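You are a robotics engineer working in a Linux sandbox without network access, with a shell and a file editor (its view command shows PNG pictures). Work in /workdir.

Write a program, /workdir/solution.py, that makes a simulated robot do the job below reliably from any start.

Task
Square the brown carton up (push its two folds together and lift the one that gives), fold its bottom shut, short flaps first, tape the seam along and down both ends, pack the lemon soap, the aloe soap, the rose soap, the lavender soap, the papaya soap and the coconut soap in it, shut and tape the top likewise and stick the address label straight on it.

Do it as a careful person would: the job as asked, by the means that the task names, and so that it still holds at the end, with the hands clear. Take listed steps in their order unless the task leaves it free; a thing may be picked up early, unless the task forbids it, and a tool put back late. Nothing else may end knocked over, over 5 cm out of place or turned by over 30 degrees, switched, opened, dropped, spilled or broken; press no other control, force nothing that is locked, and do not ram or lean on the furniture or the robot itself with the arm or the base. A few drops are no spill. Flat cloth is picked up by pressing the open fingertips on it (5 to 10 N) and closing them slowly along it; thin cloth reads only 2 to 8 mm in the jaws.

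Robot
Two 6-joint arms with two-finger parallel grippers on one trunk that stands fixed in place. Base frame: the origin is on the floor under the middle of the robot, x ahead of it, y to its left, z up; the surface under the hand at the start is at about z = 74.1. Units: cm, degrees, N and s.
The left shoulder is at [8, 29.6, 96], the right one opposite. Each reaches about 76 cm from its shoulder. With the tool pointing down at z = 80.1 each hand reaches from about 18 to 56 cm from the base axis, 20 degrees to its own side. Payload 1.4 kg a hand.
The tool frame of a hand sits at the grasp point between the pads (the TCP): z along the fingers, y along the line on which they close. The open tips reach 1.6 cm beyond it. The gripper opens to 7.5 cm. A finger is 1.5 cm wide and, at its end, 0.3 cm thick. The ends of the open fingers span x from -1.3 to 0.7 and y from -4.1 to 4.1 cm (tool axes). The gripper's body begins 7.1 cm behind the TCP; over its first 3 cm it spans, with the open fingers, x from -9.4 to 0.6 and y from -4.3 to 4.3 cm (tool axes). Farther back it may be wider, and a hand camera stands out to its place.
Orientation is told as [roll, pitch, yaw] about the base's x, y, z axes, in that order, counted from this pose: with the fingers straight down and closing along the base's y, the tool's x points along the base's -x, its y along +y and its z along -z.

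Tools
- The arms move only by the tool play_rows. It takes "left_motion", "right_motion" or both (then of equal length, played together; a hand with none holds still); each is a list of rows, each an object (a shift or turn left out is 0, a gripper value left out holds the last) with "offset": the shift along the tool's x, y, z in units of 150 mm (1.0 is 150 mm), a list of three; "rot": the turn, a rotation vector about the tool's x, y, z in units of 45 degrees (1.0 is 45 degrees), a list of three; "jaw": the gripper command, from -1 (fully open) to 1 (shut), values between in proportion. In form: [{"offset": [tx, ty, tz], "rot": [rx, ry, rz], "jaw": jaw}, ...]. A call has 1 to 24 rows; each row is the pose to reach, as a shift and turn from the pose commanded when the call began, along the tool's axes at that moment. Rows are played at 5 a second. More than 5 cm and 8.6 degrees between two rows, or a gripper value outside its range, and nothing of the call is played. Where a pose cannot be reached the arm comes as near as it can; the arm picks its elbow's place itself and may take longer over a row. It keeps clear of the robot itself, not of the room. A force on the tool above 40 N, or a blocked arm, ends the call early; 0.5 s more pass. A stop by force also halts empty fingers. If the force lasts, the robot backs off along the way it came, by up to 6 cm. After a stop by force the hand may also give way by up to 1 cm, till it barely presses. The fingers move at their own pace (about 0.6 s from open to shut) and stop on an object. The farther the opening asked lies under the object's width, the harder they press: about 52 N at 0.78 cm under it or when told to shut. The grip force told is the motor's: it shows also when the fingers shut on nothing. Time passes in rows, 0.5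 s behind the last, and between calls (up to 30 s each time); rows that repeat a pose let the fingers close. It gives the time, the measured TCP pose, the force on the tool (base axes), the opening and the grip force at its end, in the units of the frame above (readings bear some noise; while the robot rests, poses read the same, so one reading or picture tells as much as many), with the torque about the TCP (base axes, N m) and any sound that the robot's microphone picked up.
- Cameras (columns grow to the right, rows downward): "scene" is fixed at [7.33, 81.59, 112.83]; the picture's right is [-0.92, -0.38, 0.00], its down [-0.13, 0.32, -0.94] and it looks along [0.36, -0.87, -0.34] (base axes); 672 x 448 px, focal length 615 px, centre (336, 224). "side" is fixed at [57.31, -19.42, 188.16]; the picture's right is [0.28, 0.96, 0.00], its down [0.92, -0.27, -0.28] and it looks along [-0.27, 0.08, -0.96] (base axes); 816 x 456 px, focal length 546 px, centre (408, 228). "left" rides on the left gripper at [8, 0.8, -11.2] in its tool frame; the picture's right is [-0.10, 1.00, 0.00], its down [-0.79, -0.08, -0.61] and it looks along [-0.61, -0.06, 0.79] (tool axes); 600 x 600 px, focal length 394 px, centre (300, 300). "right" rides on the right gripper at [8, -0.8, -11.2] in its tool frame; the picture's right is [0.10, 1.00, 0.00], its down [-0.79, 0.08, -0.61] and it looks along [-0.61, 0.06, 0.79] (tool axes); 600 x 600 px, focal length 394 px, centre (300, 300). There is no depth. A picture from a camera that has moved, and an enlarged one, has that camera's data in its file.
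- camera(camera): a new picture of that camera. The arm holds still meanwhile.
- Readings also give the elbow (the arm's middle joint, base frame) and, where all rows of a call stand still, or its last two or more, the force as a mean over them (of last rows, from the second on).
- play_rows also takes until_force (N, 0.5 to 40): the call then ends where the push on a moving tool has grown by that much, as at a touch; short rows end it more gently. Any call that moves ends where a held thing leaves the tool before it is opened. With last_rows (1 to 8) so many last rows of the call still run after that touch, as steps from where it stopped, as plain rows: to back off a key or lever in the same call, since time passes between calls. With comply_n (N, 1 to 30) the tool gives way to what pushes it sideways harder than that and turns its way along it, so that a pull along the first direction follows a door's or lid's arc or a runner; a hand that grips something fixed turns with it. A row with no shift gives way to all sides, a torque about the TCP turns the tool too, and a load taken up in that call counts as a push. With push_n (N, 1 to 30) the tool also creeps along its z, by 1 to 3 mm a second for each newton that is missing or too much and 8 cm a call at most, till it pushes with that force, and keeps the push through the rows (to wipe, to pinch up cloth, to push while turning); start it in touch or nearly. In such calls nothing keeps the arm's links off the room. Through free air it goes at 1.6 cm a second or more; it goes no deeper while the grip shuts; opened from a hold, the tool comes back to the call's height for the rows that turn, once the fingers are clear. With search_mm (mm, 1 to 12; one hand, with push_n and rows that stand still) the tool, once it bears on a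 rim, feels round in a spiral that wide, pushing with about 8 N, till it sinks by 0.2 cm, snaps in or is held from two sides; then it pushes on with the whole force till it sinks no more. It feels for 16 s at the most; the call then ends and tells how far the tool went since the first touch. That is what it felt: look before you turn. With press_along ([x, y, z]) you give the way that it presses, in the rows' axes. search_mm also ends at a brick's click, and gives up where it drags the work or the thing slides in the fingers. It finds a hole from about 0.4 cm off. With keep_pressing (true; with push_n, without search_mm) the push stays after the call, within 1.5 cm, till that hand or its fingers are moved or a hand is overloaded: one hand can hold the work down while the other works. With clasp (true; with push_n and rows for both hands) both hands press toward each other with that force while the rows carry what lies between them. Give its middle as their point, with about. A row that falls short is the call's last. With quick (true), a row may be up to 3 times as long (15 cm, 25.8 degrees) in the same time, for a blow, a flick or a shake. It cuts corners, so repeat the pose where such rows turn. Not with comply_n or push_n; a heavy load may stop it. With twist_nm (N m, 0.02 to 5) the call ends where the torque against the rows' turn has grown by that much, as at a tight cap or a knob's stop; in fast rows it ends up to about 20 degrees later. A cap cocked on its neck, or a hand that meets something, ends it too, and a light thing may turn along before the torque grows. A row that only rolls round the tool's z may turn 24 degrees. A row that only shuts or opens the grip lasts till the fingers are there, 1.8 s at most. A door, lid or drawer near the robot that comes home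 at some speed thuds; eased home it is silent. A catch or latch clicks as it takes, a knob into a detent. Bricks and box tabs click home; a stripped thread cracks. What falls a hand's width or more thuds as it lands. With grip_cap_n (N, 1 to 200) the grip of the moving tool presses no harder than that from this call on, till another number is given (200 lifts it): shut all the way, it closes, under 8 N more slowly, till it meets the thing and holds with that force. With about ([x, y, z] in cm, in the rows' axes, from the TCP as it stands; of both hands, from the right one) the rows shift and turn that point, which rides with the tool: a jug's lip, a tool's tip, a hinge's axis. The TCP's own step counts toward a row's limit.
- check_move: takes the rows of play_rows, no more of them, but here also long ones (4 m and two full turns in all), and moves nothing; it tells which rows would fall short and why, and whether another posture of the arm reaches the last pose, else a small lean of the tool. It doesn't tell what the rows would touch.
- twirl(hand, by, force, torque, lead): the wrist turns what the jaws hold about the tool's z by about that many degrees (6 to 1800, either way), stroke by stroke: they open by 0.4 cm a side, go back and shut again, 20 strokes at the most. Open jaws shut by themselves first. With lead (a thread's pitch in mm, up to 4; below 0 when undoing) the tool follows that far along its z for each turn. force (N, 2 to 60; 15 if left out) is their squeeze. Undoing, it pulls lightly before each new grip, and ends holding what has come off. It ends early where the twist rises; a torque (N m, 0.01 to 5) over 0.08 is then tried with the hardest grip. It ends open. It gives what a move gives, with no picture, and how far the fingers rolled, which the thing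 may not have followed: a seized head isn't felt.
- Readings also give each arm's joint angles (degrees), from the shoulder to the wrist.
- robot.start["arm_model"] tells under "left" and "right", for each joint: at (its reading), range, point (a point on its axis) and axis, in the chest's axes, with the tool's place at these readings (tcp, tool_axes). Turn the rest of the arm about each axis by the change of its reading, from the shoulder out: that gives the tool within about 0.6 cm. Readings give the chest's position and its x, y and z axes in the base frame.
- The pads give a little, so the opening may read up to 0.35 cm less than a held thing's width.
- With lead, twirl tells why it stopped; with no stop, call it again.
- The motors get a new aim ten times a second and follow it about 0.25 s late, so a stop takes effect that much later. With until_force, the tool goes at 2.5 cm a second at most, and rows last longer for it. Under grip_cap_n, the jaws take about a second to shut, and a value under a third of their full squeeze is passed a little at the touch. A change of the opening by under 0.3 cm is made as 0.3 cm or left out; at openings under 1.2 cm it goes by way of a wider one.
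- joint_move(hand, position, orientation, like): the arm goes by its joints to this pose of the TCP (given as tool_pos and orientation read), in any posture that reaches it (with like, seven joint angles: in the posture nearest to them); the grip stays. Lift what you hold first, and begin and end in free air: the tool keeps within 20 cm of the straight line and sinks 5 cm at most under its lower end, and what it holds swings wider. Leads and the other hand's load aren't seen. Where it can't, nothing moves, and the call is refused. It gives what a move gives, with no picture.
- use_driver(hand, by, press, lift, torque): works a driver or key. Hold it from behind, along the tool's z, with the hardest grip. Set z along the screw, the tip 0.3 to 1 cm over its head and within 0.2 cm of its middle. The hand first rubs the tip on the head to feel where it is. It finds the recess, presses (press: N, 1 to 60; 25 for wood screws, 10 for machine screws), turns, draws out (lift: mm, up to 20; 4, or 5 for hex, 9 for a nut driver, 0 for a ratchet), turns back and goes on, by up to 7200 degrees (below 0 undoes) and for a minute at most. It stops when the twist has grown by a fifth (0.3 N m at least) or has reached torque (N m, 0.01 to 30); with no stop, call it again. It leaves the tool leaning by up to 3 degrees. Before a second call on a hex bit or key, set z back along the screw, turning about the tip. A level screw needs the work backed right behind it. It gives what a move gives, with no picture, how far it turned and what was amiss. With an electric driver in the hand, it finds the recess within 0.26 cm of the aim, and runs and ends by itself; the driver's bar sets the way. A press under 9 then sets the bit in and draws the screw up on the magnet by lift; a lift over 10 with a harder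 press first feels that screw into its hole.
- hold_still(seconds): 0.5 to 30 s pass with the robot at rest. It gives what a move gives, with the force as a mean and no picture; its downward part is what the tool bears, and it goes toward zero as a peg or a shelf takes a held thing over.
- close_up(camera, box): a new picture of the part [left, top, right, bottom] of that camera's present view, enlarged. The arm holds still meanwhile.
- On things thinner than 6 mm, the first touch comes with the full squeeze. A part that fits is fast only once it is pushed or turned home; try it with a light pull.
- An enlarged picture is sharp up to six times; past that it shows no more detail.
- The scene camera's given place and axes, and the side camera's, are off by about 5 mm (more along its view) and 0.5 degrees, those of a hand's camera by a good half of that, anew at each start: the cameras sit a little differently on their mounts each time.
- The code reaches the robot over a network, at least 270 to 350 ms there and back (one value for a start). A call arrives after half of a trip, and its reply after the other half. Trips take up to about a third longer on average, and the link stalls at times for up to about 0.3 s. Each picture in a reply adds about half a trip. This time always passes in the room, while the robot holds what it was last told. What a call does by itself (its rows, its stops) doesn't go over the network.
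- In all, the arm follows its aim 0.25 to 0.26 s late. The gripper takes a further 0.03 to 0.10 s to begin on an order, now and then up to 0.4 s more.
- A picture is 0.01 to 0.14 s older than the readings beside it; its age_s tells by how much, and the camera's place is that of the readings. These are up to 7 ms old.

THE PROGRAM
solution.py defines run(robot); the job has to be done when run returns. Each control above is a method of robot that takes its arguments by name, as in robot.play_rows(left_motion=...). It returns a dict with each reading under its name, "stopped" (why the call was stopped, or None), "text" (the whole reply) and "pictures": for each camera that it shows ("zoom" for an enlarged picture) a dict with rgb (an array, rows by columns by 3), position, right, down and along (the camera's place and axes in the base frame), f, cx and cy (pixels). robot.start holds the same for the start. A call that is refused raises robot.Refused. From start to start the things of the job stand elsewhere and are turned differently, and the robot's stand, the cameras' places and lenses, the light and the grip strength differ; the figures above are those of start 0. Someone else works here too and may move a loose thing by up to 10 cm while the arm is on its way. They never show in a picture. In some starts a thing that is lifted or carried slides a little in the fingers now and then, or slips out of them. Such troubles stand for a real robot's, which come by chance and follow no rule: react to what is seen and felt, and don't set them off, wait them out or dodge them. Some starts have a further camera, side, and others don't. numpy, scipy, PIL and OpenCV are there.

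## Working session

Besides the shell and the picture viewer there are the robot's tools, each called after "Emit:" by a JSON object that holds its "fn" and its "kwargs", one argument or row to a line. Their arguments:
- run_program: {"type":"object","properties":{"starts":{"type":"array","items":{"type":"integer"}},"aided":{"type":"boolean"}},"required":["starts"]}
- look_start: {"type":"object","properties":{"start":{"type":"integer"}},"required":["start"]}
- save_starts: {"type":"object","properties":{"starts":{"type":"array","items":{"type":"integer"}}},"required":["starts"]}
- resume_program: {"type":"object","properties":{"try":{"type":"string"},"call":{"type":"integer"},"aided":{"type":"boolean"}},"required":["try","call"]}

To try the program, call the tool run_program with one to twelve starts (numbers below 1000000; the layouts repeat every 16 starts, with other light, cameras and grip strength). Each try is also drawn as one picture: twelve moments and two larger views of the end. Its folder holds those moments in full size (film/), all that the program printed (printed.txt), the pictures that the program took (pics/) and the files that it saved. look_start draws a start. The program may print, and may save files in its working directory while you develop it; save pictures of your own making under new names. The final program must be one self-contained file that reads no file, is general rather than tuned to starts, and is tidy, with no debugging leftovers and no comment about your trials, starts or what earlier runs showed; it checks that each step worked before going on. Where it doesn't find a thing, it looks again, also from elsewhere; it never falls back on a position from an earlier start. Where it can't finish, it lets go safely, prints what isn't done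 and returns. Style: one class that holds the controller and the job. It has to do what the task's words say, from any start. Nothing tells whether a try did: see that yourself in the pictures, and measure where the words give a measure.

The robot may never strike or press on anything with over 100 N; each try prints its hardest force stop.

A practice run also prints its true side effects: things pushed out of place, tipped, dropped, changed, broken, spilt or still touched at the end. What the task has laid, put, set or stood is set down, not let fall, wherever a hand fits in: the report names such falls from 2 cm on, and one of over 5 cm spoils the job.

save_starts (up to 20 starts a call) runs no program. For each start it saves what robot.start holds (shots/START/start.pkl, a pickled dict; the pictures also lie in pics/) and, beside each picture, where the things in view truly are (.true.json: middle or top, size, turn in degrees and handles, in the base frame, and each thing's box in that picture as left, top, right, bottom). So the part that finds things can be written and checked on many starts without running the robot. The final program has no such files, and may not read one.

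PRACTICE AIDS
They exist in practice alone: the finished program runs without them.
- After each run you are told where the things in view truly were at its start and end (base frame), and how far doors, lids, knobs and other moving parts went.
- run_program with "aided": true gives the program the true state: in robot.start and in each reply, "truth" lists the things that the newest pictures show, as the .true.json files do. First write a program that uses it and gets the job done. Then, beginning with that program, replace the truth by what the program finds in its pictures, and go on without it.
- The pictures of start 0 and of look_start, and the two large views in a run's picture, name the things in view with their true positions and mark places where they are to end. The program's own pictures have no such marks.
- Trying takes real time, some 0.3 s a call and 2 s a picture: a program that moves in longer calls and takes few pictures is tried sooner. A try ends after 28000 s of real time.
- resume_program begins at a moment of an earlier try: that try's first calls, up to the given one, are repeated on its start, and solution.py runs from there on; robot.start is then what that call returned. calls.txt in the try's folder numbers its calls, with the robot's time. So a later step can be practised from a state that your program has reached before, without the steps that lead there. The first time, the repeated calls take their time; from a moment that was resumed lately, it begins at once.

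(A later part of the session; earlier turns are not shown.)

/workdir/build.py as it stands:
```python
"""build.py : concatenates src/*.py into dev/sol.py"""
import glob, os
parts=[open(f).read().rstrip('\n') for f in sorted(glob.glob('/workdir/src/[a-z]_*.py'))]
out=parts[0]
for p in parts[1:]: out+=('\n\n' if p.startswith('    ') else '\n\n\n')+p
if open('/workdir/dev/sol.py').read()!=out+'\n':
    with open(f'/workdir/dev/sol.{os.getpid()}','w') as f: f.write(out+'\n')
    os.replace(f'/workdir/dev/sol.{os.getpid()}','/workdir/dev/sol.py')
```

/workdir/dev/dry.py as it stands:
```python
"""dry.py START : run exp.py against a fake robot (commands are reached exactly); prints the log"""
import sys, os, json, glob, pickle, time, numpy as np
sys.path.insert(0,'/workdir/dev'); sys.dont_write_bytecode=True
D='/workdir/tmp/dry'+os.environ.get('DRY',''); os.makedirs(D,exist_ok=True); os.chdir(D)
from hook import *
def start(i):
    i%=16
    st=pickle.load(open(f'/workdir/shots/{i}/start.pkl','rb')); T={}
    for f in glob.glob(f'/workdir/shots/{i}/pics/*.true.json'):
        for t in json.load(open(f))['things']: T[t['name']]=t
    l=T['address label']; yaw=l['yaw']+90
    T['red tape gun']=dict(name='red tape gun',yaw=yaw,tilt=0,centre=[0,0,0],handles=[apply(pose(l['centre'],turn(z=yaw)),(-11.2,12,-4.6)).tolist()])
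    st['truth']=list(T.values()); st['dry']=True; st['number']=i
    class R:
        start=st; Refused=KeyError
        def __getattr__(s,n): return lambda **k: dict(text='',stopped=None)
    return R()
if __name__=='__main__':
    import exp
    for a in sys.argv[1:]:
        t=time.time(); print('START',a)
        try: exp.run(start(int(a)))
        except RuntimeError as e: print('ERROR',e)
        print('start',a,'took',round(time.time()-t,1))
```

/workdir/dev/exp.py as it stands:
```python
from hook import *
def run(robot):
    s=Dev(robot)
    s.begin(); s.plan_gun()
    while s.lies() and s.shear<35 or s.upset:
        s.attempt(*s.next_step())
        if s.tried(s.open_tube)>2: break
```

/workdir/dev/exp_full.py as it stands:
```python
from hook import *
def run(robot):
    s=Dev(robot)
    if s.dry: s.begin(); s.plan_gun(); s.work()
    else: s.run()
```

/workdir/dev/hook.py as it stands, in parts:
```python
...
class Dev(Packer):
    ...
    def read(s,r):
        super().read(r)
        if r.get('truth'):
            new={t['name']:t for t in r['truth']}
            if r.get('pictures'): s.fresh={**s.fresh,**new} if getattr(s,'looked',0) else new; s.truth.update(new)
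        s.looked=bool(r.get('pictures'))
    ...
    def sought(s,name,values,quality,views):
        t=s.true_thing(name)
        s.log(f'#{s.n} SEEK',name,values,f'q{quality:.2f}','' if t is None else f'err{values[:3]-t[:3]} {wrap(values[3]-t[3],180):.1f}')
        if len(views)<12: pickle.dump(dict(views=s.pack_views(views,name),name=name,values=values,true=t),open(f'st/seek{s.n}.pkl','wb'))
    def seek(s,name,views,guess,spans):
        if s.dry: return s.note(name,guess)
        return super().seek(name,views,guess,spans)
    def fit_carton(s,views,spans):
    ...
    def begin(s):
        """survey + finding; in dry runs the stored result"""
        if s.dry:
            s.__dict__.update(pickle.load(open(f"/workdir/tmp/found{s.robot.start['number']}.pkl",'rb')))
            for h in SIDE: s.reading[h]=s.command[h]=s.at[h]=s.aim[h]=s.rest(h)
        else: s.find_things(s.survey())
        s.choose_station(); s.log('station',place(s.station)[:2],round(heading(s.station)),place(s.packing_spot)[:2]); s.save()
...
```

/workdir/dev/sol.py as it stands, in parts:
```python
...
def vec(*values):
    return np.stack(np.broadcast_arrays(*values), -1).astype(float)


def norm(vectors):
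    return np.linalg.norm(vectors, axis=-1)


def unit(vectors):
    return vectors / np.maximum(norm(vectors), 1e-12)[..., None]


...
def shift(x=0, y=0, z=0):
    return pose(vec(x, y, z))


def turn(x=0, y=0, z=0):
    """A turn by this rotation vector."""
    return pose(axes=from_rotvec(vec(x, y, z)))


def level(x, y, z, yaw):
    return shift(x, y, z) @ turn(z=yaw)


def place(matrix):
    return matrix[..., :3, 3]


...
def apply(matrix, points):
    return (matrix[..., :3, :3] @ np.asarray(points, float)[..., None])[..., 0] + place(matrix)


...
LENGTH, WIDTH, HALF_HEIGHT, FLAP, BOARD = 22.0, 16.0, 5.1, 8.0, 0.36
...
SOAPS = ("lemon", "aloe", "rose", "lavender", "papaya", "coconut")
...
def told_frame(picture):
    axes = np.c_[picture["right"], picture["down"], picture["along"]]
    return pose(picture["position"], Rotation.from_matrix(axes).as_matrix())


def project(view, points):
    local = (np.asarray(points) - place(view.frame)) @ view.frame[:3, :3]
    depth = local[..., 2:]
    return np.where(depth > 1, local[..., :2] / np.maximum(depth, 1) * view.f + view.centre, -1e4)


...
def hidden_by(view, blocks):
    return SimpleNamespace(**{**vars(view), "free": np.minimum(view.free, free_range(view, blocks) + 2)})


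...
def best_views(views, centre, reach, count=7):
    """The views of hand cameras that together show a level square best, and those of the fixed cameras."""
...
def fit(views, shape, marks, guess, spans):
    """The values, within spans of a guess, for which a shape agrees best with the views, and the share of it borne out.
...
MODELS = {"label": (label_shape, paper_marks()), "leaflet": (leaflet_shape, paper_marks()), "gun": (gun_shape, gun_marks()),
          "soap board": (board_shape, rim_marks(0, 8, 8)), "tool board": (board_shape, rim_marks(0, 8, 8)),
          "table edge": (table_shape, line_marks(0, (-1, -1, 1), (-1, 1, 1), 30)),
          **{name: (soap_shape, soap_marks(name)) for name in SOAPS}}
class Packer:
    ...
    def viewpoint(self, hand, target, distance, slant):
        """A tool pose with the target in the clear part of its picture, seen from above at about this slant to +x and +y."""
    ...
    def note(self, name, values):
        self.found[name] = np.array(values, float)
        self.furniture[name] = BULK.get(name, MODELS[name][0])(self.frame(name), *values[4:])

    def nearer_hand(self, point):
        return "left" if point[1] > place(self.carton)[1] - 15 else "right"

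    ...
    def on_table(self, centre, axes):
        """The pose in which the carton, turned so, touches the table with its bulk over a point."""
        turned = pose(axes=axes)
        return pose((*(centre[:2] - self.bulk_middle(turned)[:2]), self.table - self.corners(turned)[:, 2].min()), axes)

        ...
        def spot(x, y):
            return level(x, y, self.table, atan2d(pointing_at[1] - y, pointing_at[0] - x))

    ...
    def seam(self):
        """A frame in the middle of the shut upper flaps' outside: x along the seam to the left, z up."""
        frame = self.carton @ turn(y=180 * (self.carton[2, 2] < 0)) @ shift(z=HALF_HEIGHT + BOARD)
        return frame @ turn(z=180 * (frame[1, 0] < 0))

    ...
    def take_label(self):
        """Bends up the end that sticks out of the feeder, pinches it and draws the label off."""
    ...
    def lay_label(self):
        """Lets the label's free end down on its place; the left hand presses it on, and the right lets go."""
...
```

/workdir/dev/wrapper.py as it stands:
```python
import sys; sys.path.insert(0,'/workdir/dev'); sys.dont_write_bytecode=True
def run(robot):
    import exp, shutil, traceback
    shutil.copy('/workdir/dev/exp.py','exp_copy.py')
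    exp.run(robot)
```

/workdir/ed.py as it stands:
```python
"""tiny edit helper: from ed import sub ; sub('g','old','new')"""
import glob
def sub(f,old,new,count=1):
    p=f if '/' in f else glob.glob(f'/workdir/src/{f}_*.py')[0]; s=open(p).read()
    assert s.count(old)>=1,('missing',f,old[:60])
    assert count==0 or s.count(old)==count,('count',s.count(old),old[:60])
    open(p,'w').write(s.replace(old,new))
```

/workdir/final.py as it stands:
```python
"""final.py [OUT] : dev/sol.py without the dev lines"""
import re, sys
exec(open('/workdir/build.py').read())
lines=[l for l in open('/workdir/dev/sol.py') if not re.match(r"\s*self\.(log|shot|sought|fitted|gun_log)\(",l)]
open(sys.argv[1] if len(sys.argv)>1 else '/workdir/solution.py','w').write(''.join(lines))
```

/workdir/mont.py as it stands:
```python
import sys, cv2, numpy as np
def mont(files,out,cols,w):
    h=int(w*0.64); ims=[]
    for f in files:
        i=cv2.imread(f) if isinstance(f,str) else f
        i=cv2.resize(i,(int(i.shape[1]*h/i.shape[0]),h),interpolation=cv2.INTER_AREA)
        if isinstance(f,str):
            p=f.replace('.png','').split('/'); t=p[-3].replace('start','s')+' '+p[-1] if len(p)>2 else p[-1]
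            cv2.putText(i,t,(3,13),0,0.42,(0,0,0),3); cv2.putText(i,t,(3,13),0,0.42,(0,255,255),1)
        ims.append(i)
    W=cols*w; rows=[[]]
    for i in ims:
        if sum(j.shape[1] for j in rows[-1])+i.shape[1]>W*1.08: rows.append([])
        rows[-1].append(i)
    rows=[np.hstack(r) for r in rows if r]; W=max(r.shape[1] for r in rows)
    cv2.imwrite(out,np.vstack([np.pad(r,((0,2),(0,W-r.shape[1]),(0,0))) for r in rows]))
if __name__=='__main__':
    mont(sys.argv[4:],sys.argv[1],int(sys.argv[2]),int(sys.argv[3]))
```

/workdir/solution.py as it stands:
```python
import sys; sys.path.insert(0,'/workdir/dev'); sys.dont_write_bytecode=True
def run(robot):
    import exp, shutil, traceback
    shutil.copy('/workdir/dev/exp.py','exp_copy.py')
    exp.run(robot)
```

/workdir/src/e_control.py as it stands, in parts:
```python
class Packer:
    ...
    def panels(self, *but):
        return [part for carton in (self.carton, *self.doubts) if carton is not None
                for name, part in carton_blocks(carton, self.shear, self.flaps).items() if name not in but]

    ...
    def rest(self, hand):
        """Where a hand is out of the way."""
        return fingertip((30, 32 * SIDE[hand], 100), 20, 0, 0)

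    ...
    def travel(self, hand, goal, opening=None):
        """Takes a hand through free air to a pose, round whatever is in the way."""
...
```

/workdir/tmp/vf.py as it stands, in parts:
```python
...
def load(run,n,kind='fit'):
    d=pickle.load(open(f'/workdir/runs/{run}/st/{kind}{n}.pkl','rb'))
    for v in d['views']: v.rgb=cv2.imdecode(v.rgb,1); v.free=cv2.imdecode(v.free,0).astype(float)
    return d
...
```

```bash
cd /workdir && python3 - <<'E'
import pickle,sys
sys.path.insert(0,'dev')
from hook import *
for i in range(16):
    d=pickle.load(open(f'tmp/found{i}.pkl','rb')); print(i,round(d['found']['table edge'][0]-d['carton'][0,3],1),round(d['found']['table edge'][3]),end=' | ')
E
cat > tmp/e1.py <<'E'
import sys; sys.path.insert(0,'/workdir')
from ed import sub
sub('f',"""        self.seek("table edge", views, (x - 20, y, z, 0), (9, 0, 0, 15))
""","""        if not self.spot("table edge", views, (x - 22, y, z, 0), (8, 0, 0, 12)):
            self.note("table edge", (x - HALF_HEIGHT - FLAP, y, z, 0))  # it is hidden, but the carton lies behind it
""")
sub('f',"""    def seek(self, name, views, guess, spans):
        \"\"\"Finds a thing within spans of a guess of its x, y, z, yaw and sizes; if need be, in new views from elsewhere.\"\"\"
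        shape, marks = MODELS[name]
        target, spans = vec(*guess[:3]), np.array(spans, float)
        hand = self.nearer_hand(target)
        for slant in ((-10, 0), (-30, 25), (-30, -25), None):
            if views:
                chosen = [hidden_by(view, self.panels()) for view in best_views(views, target, max(spans[:2]))]
                values, quality = fit(chosen, lambda *at: shape(level(*at[:4]), *at[4:]), marks, guess, spans)
                self.sought(name, values, quality, views)
                if quality > (0.72 if name in (*SOAPS, "gun", "label") else 0.6):
                    return self.note(name, values)
            if slant is None:
                raise RuntimeError(f"the {name} can't be found")
            self.travel(hand, self.viewpoint(hand, target, 36, slant))
""","""    def spot(self, name, views, guess, spans):
        \"\"\"Notes where a thing is, if these views show it within spans of a guess of its x, y, z, yaw and sizes.\"\"\"
        shape, marks = MODELS[name]
        chosen = [hidden_by(view, self.panels()) for view in best_views(views, vec(*guess[:3]), max(spans[:2]))]
        values, quality = fit(chosen, lambda *at: shape(level(*at[:4]), *at[4:]), marks, guess, spans)
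        self.sought(name, values, quality, views)
        if shown := quality > (0.55 if "board" in name else 0.72):
            self.note(name, values)
        return shown

    def seek(self, name, views, guess, spans):
        \"\"\"Spots a thing; if need be, in new views from elsewhere.\"\"\"
        target, spans = vec(*guess[:3]), np.array(spans, float)
        hand, slants = self.nearer_hand(target), [(-10, 0), (-30, 25), (-30, -25)]
        while not self.spot(name, views, guess, spans):
            if not slants:
                raise RuntimeError(f"the {name} can't be found")
            self.travel(hand, self.viewpoint(hand, target, 36, slants.pop(0)))
""")
E
python3 tmp/e1.py
```

```text
0 -15.0 -2 | 1 -20.8 -3 | 2 -19.3 -1 | 3 -13.0 -1 | 4 -12.3 -1 | 5 -17.9 -6 | 6 -15.5 1 | 7 -17.7 4 | 8 -19.0 -2 | 9 -19.0 3 | 10 -18.7 -2 | 11 -19.2 -6 | 12 -19.1 -1 | 13 -19.0 2 | 14 -20.0 -6 | 15 -15.9 -1 | 
```

```bash
cd /workdir; grep -n "self.seek(" src/*.py | cut -c1-140 | grep -v "views, (" ; sed -i 's/    def seek(s,name,views,guess,spans):/    def spot(s,name,views,guess,spans):/; s/if s.dry: return s.note(name,guess)/if s.dry: s.note(name,guess); return True/; s/return super().seek(name,views,guess,spans)/return super().spot(name,views,guess,spans)/' dev/hook.py; cp dev/exp_full.py dev/exp.py; python3 final.py && python3 -m pyflakes solution.py; python3 -c "import ast;ast.parse(open('solution.py').read())"; grep -n "self\.\(log\|shot\|why\)" solution.py; wc solution.py
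```

```text
src/f_look.py:126:        self.seek(name, [self.see(hand)], self.found[name], (12, 12, 0.1, 45, *sizes))
src/l_label.py:68:        self.seek("label", [self.see(hand) for hand in SIDE], (*place(goal), heading(goal)), (8, 8, 0.3, 40))
 1924 11872 99738 solution.py
python3.13: No module named pyflakes
```

Emit:
{"fn": "run_program", "kwargs": {
  "starts": [80,89]
}}

```text
start 80: the program ran to its end; ended at 1956 s after 897 calls; force stops 0; side effects: none; picture: runs/086_start80/film.png
truly, at the start (base frame, cm): brown carton middle [34.5, -7.9, 74.3], turned -96.0 degrees; lemon soap middle [43.6, 34.5, 76.6], turned 170.0 degrees; brown carton inside top [30.0, -7.5, 82.4], turned -96.0 degrees; aloe soap middle [35.3, 36.0, 76.6], turned 170.0 degrees; rose soap middle [41.8, 24.1, 76.6], turned 170.0 degrees; lavender soap middle [33.5, 25.5, 76.6], turned 170.0 degrees; papaya soap middle [40.0, 13.7, 76.6], turned 170.0 degrees; coconut soap middle [31.7, 15.1, 76.6], turned 170.0 degrees; address label middle [43.1, -58.7, 82.7], turned -84.0 degrees; brown carton left bottom flap middle [26.1, -4.1, 74.9], turned to 0.0 degrees (shut 90.0, open 0.0); brown carton front bottom flap middle [25.4, -7.0, 74.3], turned to 0.0 degrees (shut 90.0, open 0.0); soap board middle [37.7, 25.4, 74.6], turned 170.0 degrees; brown carton left wall middle [34.8, -5.0, 74.9], turned to 2.0 degrees (shut 90.0, open 0.0); brown carton left top flap middle [43.5, -5.9, 74.9], turned to 0.0 degrees (shut 90.0, open 0.0); brown carton back bottom flap middle [23.7, -22.9, 75.2], turned to 0.0 degrees (shut 90.0, open 0.0); brown carton front top flap middle [43.5, -8.9, 74.3], turned to 0.0 degrees (shut 90.0, open 0.0)
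truly, at the end (base frame, cm): brown carton middle [45.8, -4.3, 79.3], turned -49.0 degrees; lemon soap middle [46.0, -12.7, 76.2], turned 40.0 degrees; brown carton inside top [39.6, -9.6, 74.9], turned -49.0 degrees; aloe soap middle [41.5, -16.2, 76.2], turned 42.0 degrees; rose soap middle [41.7, -7.0, 76.1], turned -140.0 degrees; lavender soap middle [36.8, -10.6, 76.1], turned 42.0 degrees; papaya soap middle [43.6, -9.7, 79.1], turned -139.0 degrees; coconut soap middle [38.6, -13.4, 79.1], turned -143.0 degrees; address label middle [35.0, -10.1, 84.6], turned 41.0 degrees; brown carton back top flap middle [36.5, -12.3, 84.4], turned to 90.2 degrees (shut 90.0, open 0.0); brown carton back wall middle [33.4, -15.0, 79.3], turned to 90.1 degrees (shut 90.0, open 0.0); brown carton right top flap middle [44.3, -15.0, 84.0], turned to 89.9 degrees (shut 90.0, open 0.0); soap board middle [37.7, 25.4, 74.6], turned 170.0 degrees; red tape gun middle [39.4, -45.0, 78.1], turned 5.0 degrees; brown carton right wall middle [46.9, -18.1, 79.3], turned to 89.9 degrees (shut 90.0, open 0.0); brown carton front top flap middle [42.7, -6.9, 84.4], turned to 90.2 degrees (shut 90.0, open 0.0)
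truly, parts that move: brown carton left bottom flap turns from 90 (shut) to 0 (open) degrees: 0 at the start, -0.6 to 157.2 on the way, 89.7 at the end; brown carton front bottom flap turns from 90 (shut) to 0 (open) degrees: 0 at the start, -0.4 to 90.6 on the way, 90 at the end; brown carton left wall turns from 90 (shut) to 0 (open) degrees: 2 at the start, 2 to 135 on the way, 89.9 at the end; brown carton left top flap turns from 90 (shut) to 0 (open) degrees: 0 at the start, -1.6 to 165 on the way, 100.8 at the end; brown carton back bottom flap turns from 90 (shut) to 0 (open) degrees: 0 at the start, -17.2 to 90.5 on the way, 90 at the end; brown carton front top flap turns from 90 (shut) to 0 (open) degrees: 0 at the start, -0.7 to 90.3 on the way, 90.2 at the end; brown carton back wall turns from 90 (shut) to 0 (open) degrees: 178 at the start, 45 to 178 on the way, 90.1 at the end; brown carton back top flap turns from 90 (shut) to 0 (open) degrees: 0 at the start, -2.9 to 90.3 on the way, 90.2 at the end

start 89: the program ran to its end; ended at 2177 s after 965 calls; force stops 0; side effects: none; picture: runs/086_start89/film.png
truly, at the start (base frame, cm): brown carton middle [39.3, -3.3, 74.2], turned -87.0 degrees; lemon soap middle [47.9, 20.5, 76.7], turned 42.0 degrees; brown carton inside top [34.9, -3.5, 82.4], turned -87.0 degrees; aloe soap middle [54.1, 26.2, 76.7], turned 42.0 degrees; rose soap middle [40.7, 28.4, 76.7], turned 42.0 degrees; lavender soap middle [46.9, 34.0, 76.7], turned 42.0 degrees; papaya soap middle [33.5, 36.3, 76.7], turned 42.0 degrees; coconut soap middle [39.7, 41.9, 76.7], turned 42.0 degrees; address label middle [46.0, -53.9, 82.6], turned -87.0 degrees; brown carton left bottom flap middle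 [30.4, -0.7, 74.9], turned to 0.0 degrees (shut 90.0, open 0.0); brown carton front bottom flap middle [30.2, -3.7, 74.2], turned to 0.0 degrees (shut 90.0, open 0.0); soap board middle [44.2, 30.8, 74.6], turned 42.0 degrees; brown carton left wall middle [39.2, -0.2, 74.9], turned to 2.0 degrees (shut 90.0, open 0.0); brown carton back bottom flap middle [31.1, -19.7, 75.2], turned to 0.0 degrees (shut 90.0, open 0.0); brown carton left top flap middle [47.9, 0.2, 74.9], turned to 0.0 degrees (shut 90.0, open 0.0); brown carton back wall middle [40.2, -19.2, 75.2], turned to 178.0 degrees (shut 90.0, open 0.0)
truly, at the end (base frame, cm): brown carton middle [46.7, -3.3, 79.3], turned -48.0 degrees; lemon soap middle [46.9, -10.9, 76.2], turned 40.0 degrees; brown carton inside top [40.6, -8.8, 74.8], turned -48.0 degrees; aloe soap middle [42.4, -14.9, 76.2], turned 41.0 degrees; rose soap middle [41.3, -5.5, 76.1], turned 41.0 degrees; lavender soap middle [36.7, -9.3, 76.2], turned 41.0 degrees; papaya soap middle [45.0, -8.5, 79.2], turned 40.0 degrees; coconut soap middle [40.3, -12.5, 79.2], turned 41.0 degrees; address label middle [36.0, -9.0, 84.5], turned 42.0 degrees; brown carton back top flap middle [37.6, -11.7, 84.3], turned to 90.2 degrees (shut 90.0, open 0.0); brown carton back wall middle [34.6, -14.4, 79.3], turned to 90.3 degrees (shut 90.0, open 0.0); red tape gun middle [43.2, -40.0, 78.0], turned 3.0 degrees; brown carton right top flap middle [45.4, -14.1, 83.9], turned to 89.9 degrees (shut 90.0, open 0.0); soap board middle [44.2, 30.8, 74.6], turned 42.0 degrees; brown carton right wall middle [48.2, -17.1, 79.3], turned to 89.7 degrees (shut 90.0, open 0.0); brown carton left top flap middle [35.9, -3.6, 83.9], turned to 89.9 degrees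 (shut 90.0, open 0.0)
truly, parts that move: brown carton left bottom flap turns from 90 (shut) to 0 (open) degrees: 0 at the start, -2.1 to 158.3 on the way, 89.7 at the end; brown carton front bottom flap turns from 90 (shut) to 0 (open) degrees: 0 at the start, -0.1 to 90.5 on the way, 90 at the end; brown carton left wall turns from 90 (shut) to 0 (open) degrees: 2 at the start, 2 to 135 on the way, 89.7 at the end; brown carton back bottom flap turns from 90 (shut) to 0 (open) degrees: 0 at the start, -13.7 to 90.4 on the way, 90 at the end; brown carton left top flap turns from 90 (shut) to 0 (open) degrees: 0 at the start, -0.8 to 139.1 on the way, 89.9 at the end; brown carton back wall turns from 90 (shut) to 0 (open) degrees: 178 at the start, 45 to 178 on the way, 90.3 at the end; brown carton front top flap turns from 90 (shut) to 0 (open) degrees: 0 at the start, -0.6 to 90.3 on the way, 90.2 at the end; brown carton right bottom flap turns from 90 (shut) to 0 (open) degrees: -0 at the start, -2.3 to 154 on the way, 89.7 at the end
```

```bash
cd /workdir; cp solution.py dev/solution_086.py; cat runs/086_start*/printed.txt; ls runs/086_start80 runs/086_start80/film; ls runs/086_start80/pics | tail -8
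```

```text
runs/086_start80:
calls.txt
film
film.png
pics
printed.txt
solution.py

runs/086_start80/film:
00_0s.png
01_55s.png
02_90s.png
03_202s.png
04_319s.png
05_448s.png
06_699s.png
07_912s.png
08_1133s.png
09_1397s.png
10_1641s.png
11_1956s.png
955_right.json
955_right.png
956_left.json
956_left.png
957_zoom.json
957_zoom.png
958_zoom.json
958_zoom.png
```

View /workdir/runs/086_start80/film.png

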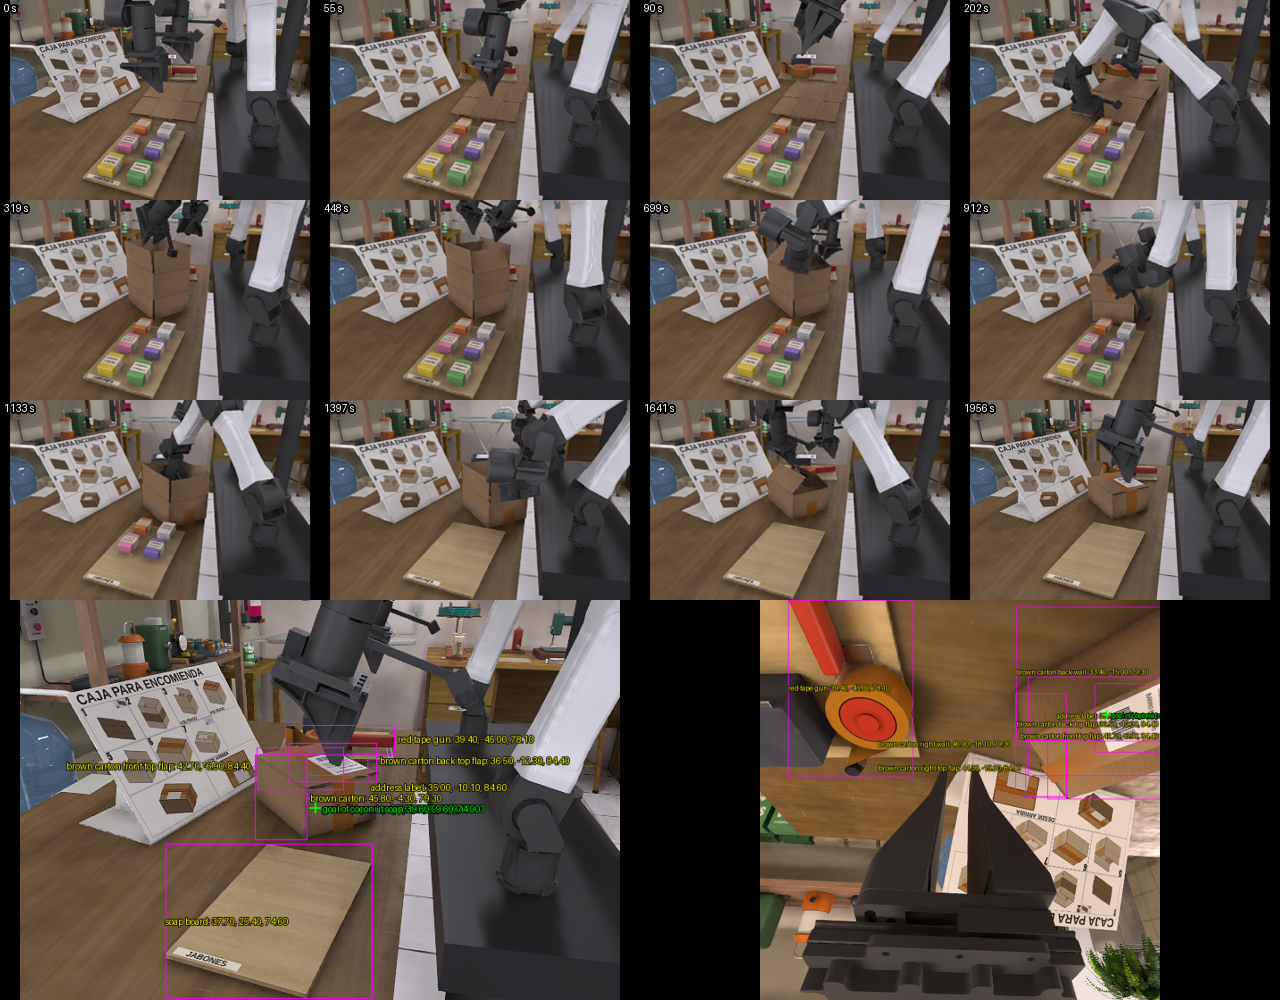

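```bash
cd /workdir && cat > fin.sh <<'E'
#!/bin/bash
# fin.sh RUNPREFIX : montage of the last right, left and zoom pictures of each try
f=""; for d in /workdir/runs/$1*; do for k in right left; do f="$f $d/pics/$(ls $d/pics | grep "_$k.png" | sort -n | tail -1)"; done; done
python3 /workdir/mont.py /workdir/tmp/m.png ${2:-4} ${3:-400} $f
E
chmod +x fin.sh; ./fin.sh 086
```

```text
(no output)
```

View /workdir/tmp/m.png

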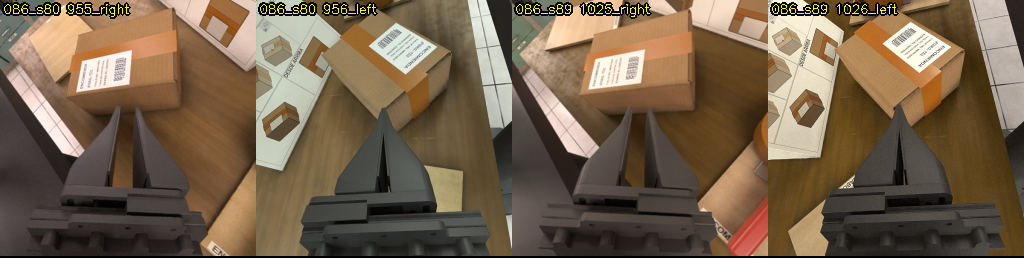

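```bash
cd /workdir && ls runs/086_start80/pics | grep zoom.png | sort -n | head -6; python3 - <<'E'
import cv2,glob
f=sorted(glob.glob('/workdir/runs/086_start80/pics/*zoom.png'),key=lambda s:int(s.split('/')[-1].split('_')[0]))
a=cv2.imread(f[1]); b=cv2.imread(f[4]); print(a.shape,b.shape)
cv2.imwrite('/workdir/tmp/m.png',cv2.rotate(b,cv2.ROTATE_180))
E
```

```text
069_zoom.png
070_zoom.png
071_zoom.png
072_zoom.png
073_zoom.png
074_zoom.png
(448, 672, 3) (456, 816, 3)
```

View /workdir/tmp/m.png

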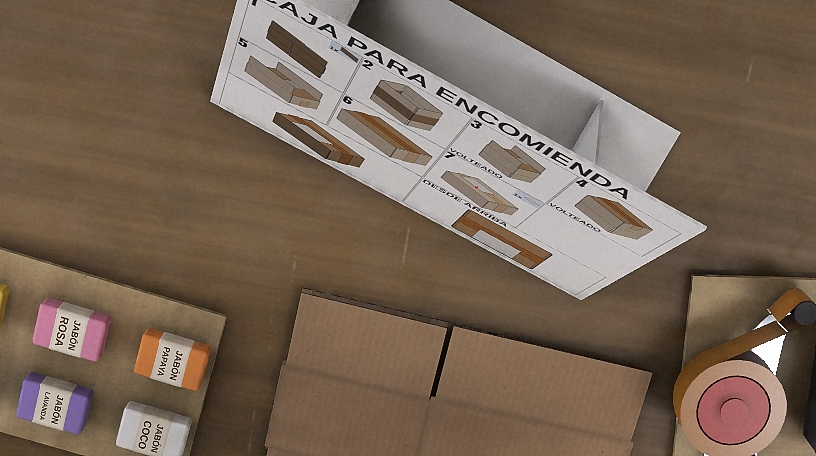

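```bash
cd /workdir && cat > tmp/lf.py <<'E'
import sys,glob,json; sys.path.insert(0,'/workdir/dev')
from hook import *
d=pickle.load(open('/workdir/tmp/found0.pkl','rb')); F=level(*d['found']['leaflet'][:4])@turn(y=-60)
P=apply(F,np.array([[17,21,0],[17,-21,0],[0,-21,0],[0,21,0]])); c=apply(F,np.array([[4,-6,0],[12,-6,0],[4,-14,0]]))
best=[]
for f in glob.glob('/workdir/runs/086_start80/pics/*t.json'):
    j=json.load(open(f)); v=SimpleNamespace(frame=told_frame(j),f=j['f'],centre=vec(j['cx'],j['cy']))
    p=project(v,c)
    if (p>30).all() and (p[:,0]<570).all() and ((p[:,1]<240)|((p[:,1]<380)&(abs(p[:,0]-300)>150))).all():
        e=place(v.frame)-c[0]; best.append(((unit(e)@F[:3,2])/norm(e)**2,f,project(v,P)))
best.sort(key=lambda t:-t[0]); out=[]
for s,f,p in best[:2]:
    H=cv2.getPerspectiveTransform(p.astype('f'),np.array([[0,0],[1000,0],[1000,405],[0,405]],'f'))
    out.append(cv2.warpPerspective(cv2.imread(f[:-4]+'png'),H,(1000,405),flags=cv2.INTER_CUBIC))
cv2.imwrite('/workdir/tmp/m.png',np.vstack(out))
E
python3 tmp/lf.py
```

```text
(no output)
```

View /workdir/tmp/m.png

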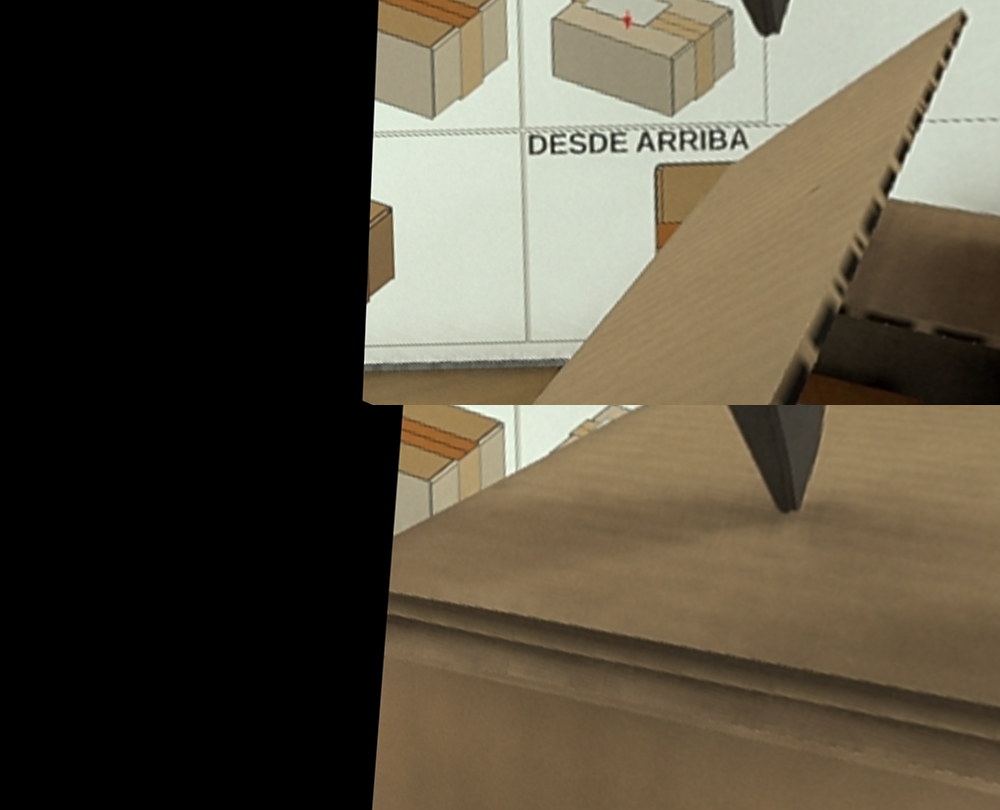

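```bash
cd /workdir && sed -i "s#pics/\*t.json#pics/0[0-6]*t.json#; s/best\[:2\]/best[:1]/; s/\[17,21,0\],\[17,-21,0\]/[27,21,0],[27,-21,0]/; s/405/643/g" tmp/lf.py && python3 tmp/lf.py
```

```text
(no output)
```

View /workdir/tmp/m.png

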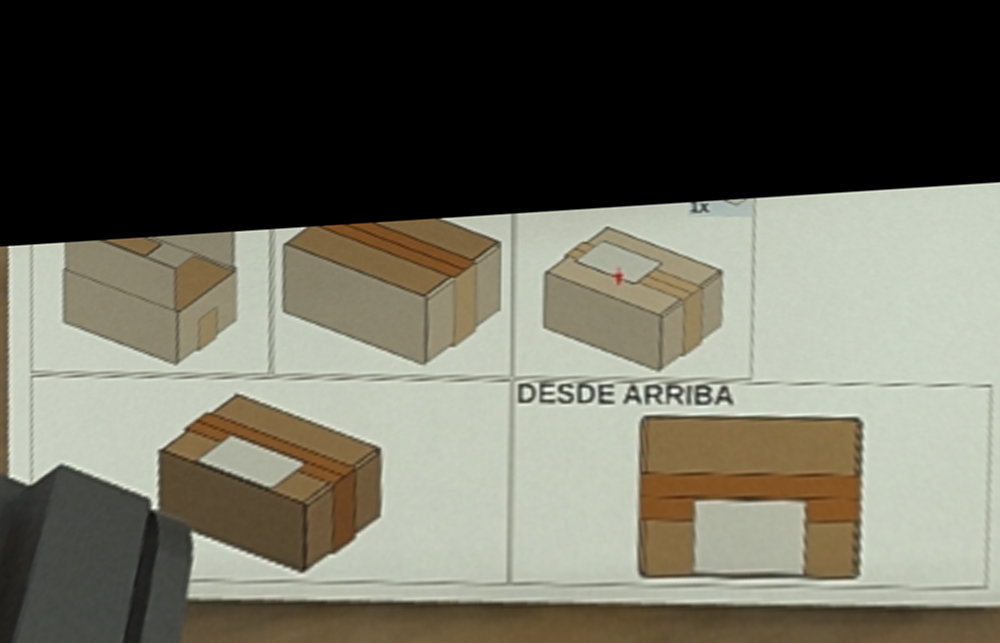

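```bash
cd /workdir && python3 -c "
import json;j=json.load(open('shots/0/pics/000_scene.true.json'));print([k for k in j],[t['name'] for t in j['things'] if 'goal' in t['name'] or 'label' in t['name']])"; cat > tmp/lb.py <<'E'
import sys; sys.path.insert(0,'/workdir/dev')
from dry import *
for i in range(16):
    s=Dev(start(i)); L=[]; s.log=lambda *a: L.append(a)
    s.begin(); s.shear=90; s.flaps[:]=90; s.taped=[0,1]; s.carton=s.on_table(place(s.station),s.station)
    for n in SOAPS: del s.furniture[n]
    o=f'{i} {place(s.station)[:2]}'
    for al in (3,1.5,0):
        s.label_place=lambda: s.seam()@shift(al,3.9)
        for h in SIDE: s.reading[h]=s.command[h]=s.at[h]=s.aim[h]=s.rest(h)
        L.clear(); s.take_label(); s.lay_label()
        o+=' | '+' '.join(f'{a[-2]}{a[-1]}' if a[0]=='label' else f't{a[-1]}' if a[0]=='touch' else f'{a[0][5:8]}{a[2]}' for a in L if a[0] in('label','touch') or '!!' in str(a[0]))
    print(o)
E
python3 tmp/lb.py
```

```text
['time_s', 'things'] ['address label']Traceback (most recent call last):
  File "/workdir/tmp/lb.py", line 11, in <module>
    L.clear(); s.take_label(); s.lay_label()
               ~~~~~~~~~~~~^^
  File "/workdir/dev/sol.py", line 1792, in take_label
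    self.travel("right", self.viewpoint("right", place(self.frame("label")), 24, (-20, 0)), 3.5)
    ~~~~~~~~~~~^^^^^^^^^^^^^^^^^^^^^^^^^^^^^^^^^^^^^^^^^^^^^^^^^^^^^^^^^^^^^^^^^^^^^^^^^^^^^^^^^
  File "/workdir/dev/sol.py", line 917, in travel
    self.anchor(hand)
    ~~~~~~~~~~~^^^^^^
  File "/workdir/dev/sol.py", line 803, in anchor
    self.call("joint_move", hand=hand, position=place(tool).tolist(), orientation=angles.tolist())
    ~~~~~~~~~^^^^^^^^^^^^^^^^^^^^^^^^^^^^^^^^^^^^^^^^^^^^^^^^^^^^^^^^^^^^^^^^^^^^^^^^^^^^^^^^^^^^^
  File "/workdir/dev/hook.py", line 39, in call
    s.save(); r=super().call(name,**kw); s.n+=1; s.last=r
    ~~~~~~^^
  File "/workdir/dev/hook.py", line 31, in save
    pickle.dump({k:v for k,v in s.__dict__.items() if k not in('robot','logf','dry','cpu','last','log','fixed','troubles')},open(f'st/{s.n}.pkl','wb'))
    ~~~~~~~~~~~^^^^^^^^^^^^^^^^^^^^^^^^^^^^^^^^^^^^^^^^^^^^^^^^^^^^^^^^^^^^^^^^^^^^^^^^^^^^^^^^^^^^^^^^^^^^^^^^^^^^^^^^^^^^^^^^^^^^^^^^^^^^^^^^^^^^^^^^
_pickle.PicklingError: Can't pickle <function <lambda> at 0x7ff00540dd00>: attribute lookup <lambda> on __main__ failed
```

```bash
cd /workdir && sed -i 's/s=Dev(start(i)); L=\[\]/s=Dev(start(i)); s.save=lambda:0; L=[]/' tmp/lb.py && python3 tmp/lb.py | sed -E 's/ +/ /g'
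```

```text
0 [39.6 -9.4] | [22. 22.8]2.2 t0.6 | [22. 25.5]2.4 t0.6 | [22. 27.8]2.5 t0.6
1 [40. -9.5] | [22. 24.5]2.3 t0.6 | [22. 26.9]2.4 t0.6 | [22. 29.3]2.6 t0.7
2 [40.1 -9.2] | [49.9 24.5]3.7 t0.6 | [51. 27.]3.9 t0.6 | [51.8 29.5]4.1 t0.7
3 [40.1 -3.8] | [31.7 23.4]2.8 t0.5 | [32.2 25.7]2.9 t0.6 | [32.3 27.9]3.1 t0.6
4 [37.8 -9.4] | [22. 19.7]2.1 t0.6 | [22. 22.2]2.2 t0.6 | [22. 24.2]2.5 t0.6
5 [40. -9.5] | [22. 24.2]2.3 t0.6 | [22. 26.7]2.4 t0.6 | [22. 29.1]2.6 t0.7
6 [40. -9.5] | [22. 24.6]2.3 t0.6 | [22. 27.]2.5 t0.6 | [22. 29.5]2.6 t0.7
7 [40. -9.5] | [22. 23.1]2.3 t0.6 | [22. 26.5]2.4 t0.6 | [22. 28.1]2.5 t0.6
8 [40. -9.5] | [38.9 22.7]3.1 t0.6 | [40.2 25.1]3.3 t0.6 | [40.8 27.7]3.5 t0.6
9 [40. -9.5] | [22.5 22.7]2.3 t0.6 | [23.6 25.4]2.5 t0.6 | [24.8 27.9]2.6 t0.6
10 [39.5 -9.5] | [42.3 22.7]3.3 t0.6 | [45.4 25.3]3.6 t0.6 | [47.8 27.8]3.8 t0.6
11 [39.8 -9.5] | [22. 23.9]2.3 t0.6 | [22. 26.4]2.4 t0.6 | [22. 28.8]2.5 t0.7
12 [39.3 -5.1] | [55. 21.8]6.1 t0.5 | [55. 22.8]6.9 t0.5 | [55. 25.5]7.9 t0.6
13 [39.5 -8.3] | [40.6 22.4]3.2 t0.6 | [41.9 24.9]3.4 t0.6 | [42.7 27.3]3.5 t0.6
14 [40.2 -7.8] | [50.6 24.3]3.8 t0.6 | [51. 26.7]3.9 t0.6 | [51.3 29.1]4.0 t0.6
15 [40. -9.5] | [22. 24.9]2.3 t0.6 | [22. 27.2]2.5 t0.6 | [22. 29.7]2.6 t0.7
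```

```bash
cd /workdir && python3 - <<'E'
from ed import sub
sub('l','shift(3, 3.6)','shift(y=3.9)')
sub('l','"""On the near top flap, along the seam."""','"""In the middle of the near top flap, as the leaflet shows it."""')
E
cp dev/wrapper.py solution.py; cp dev/exp_full.py dev/exp.py
```

```text
(no output)
```

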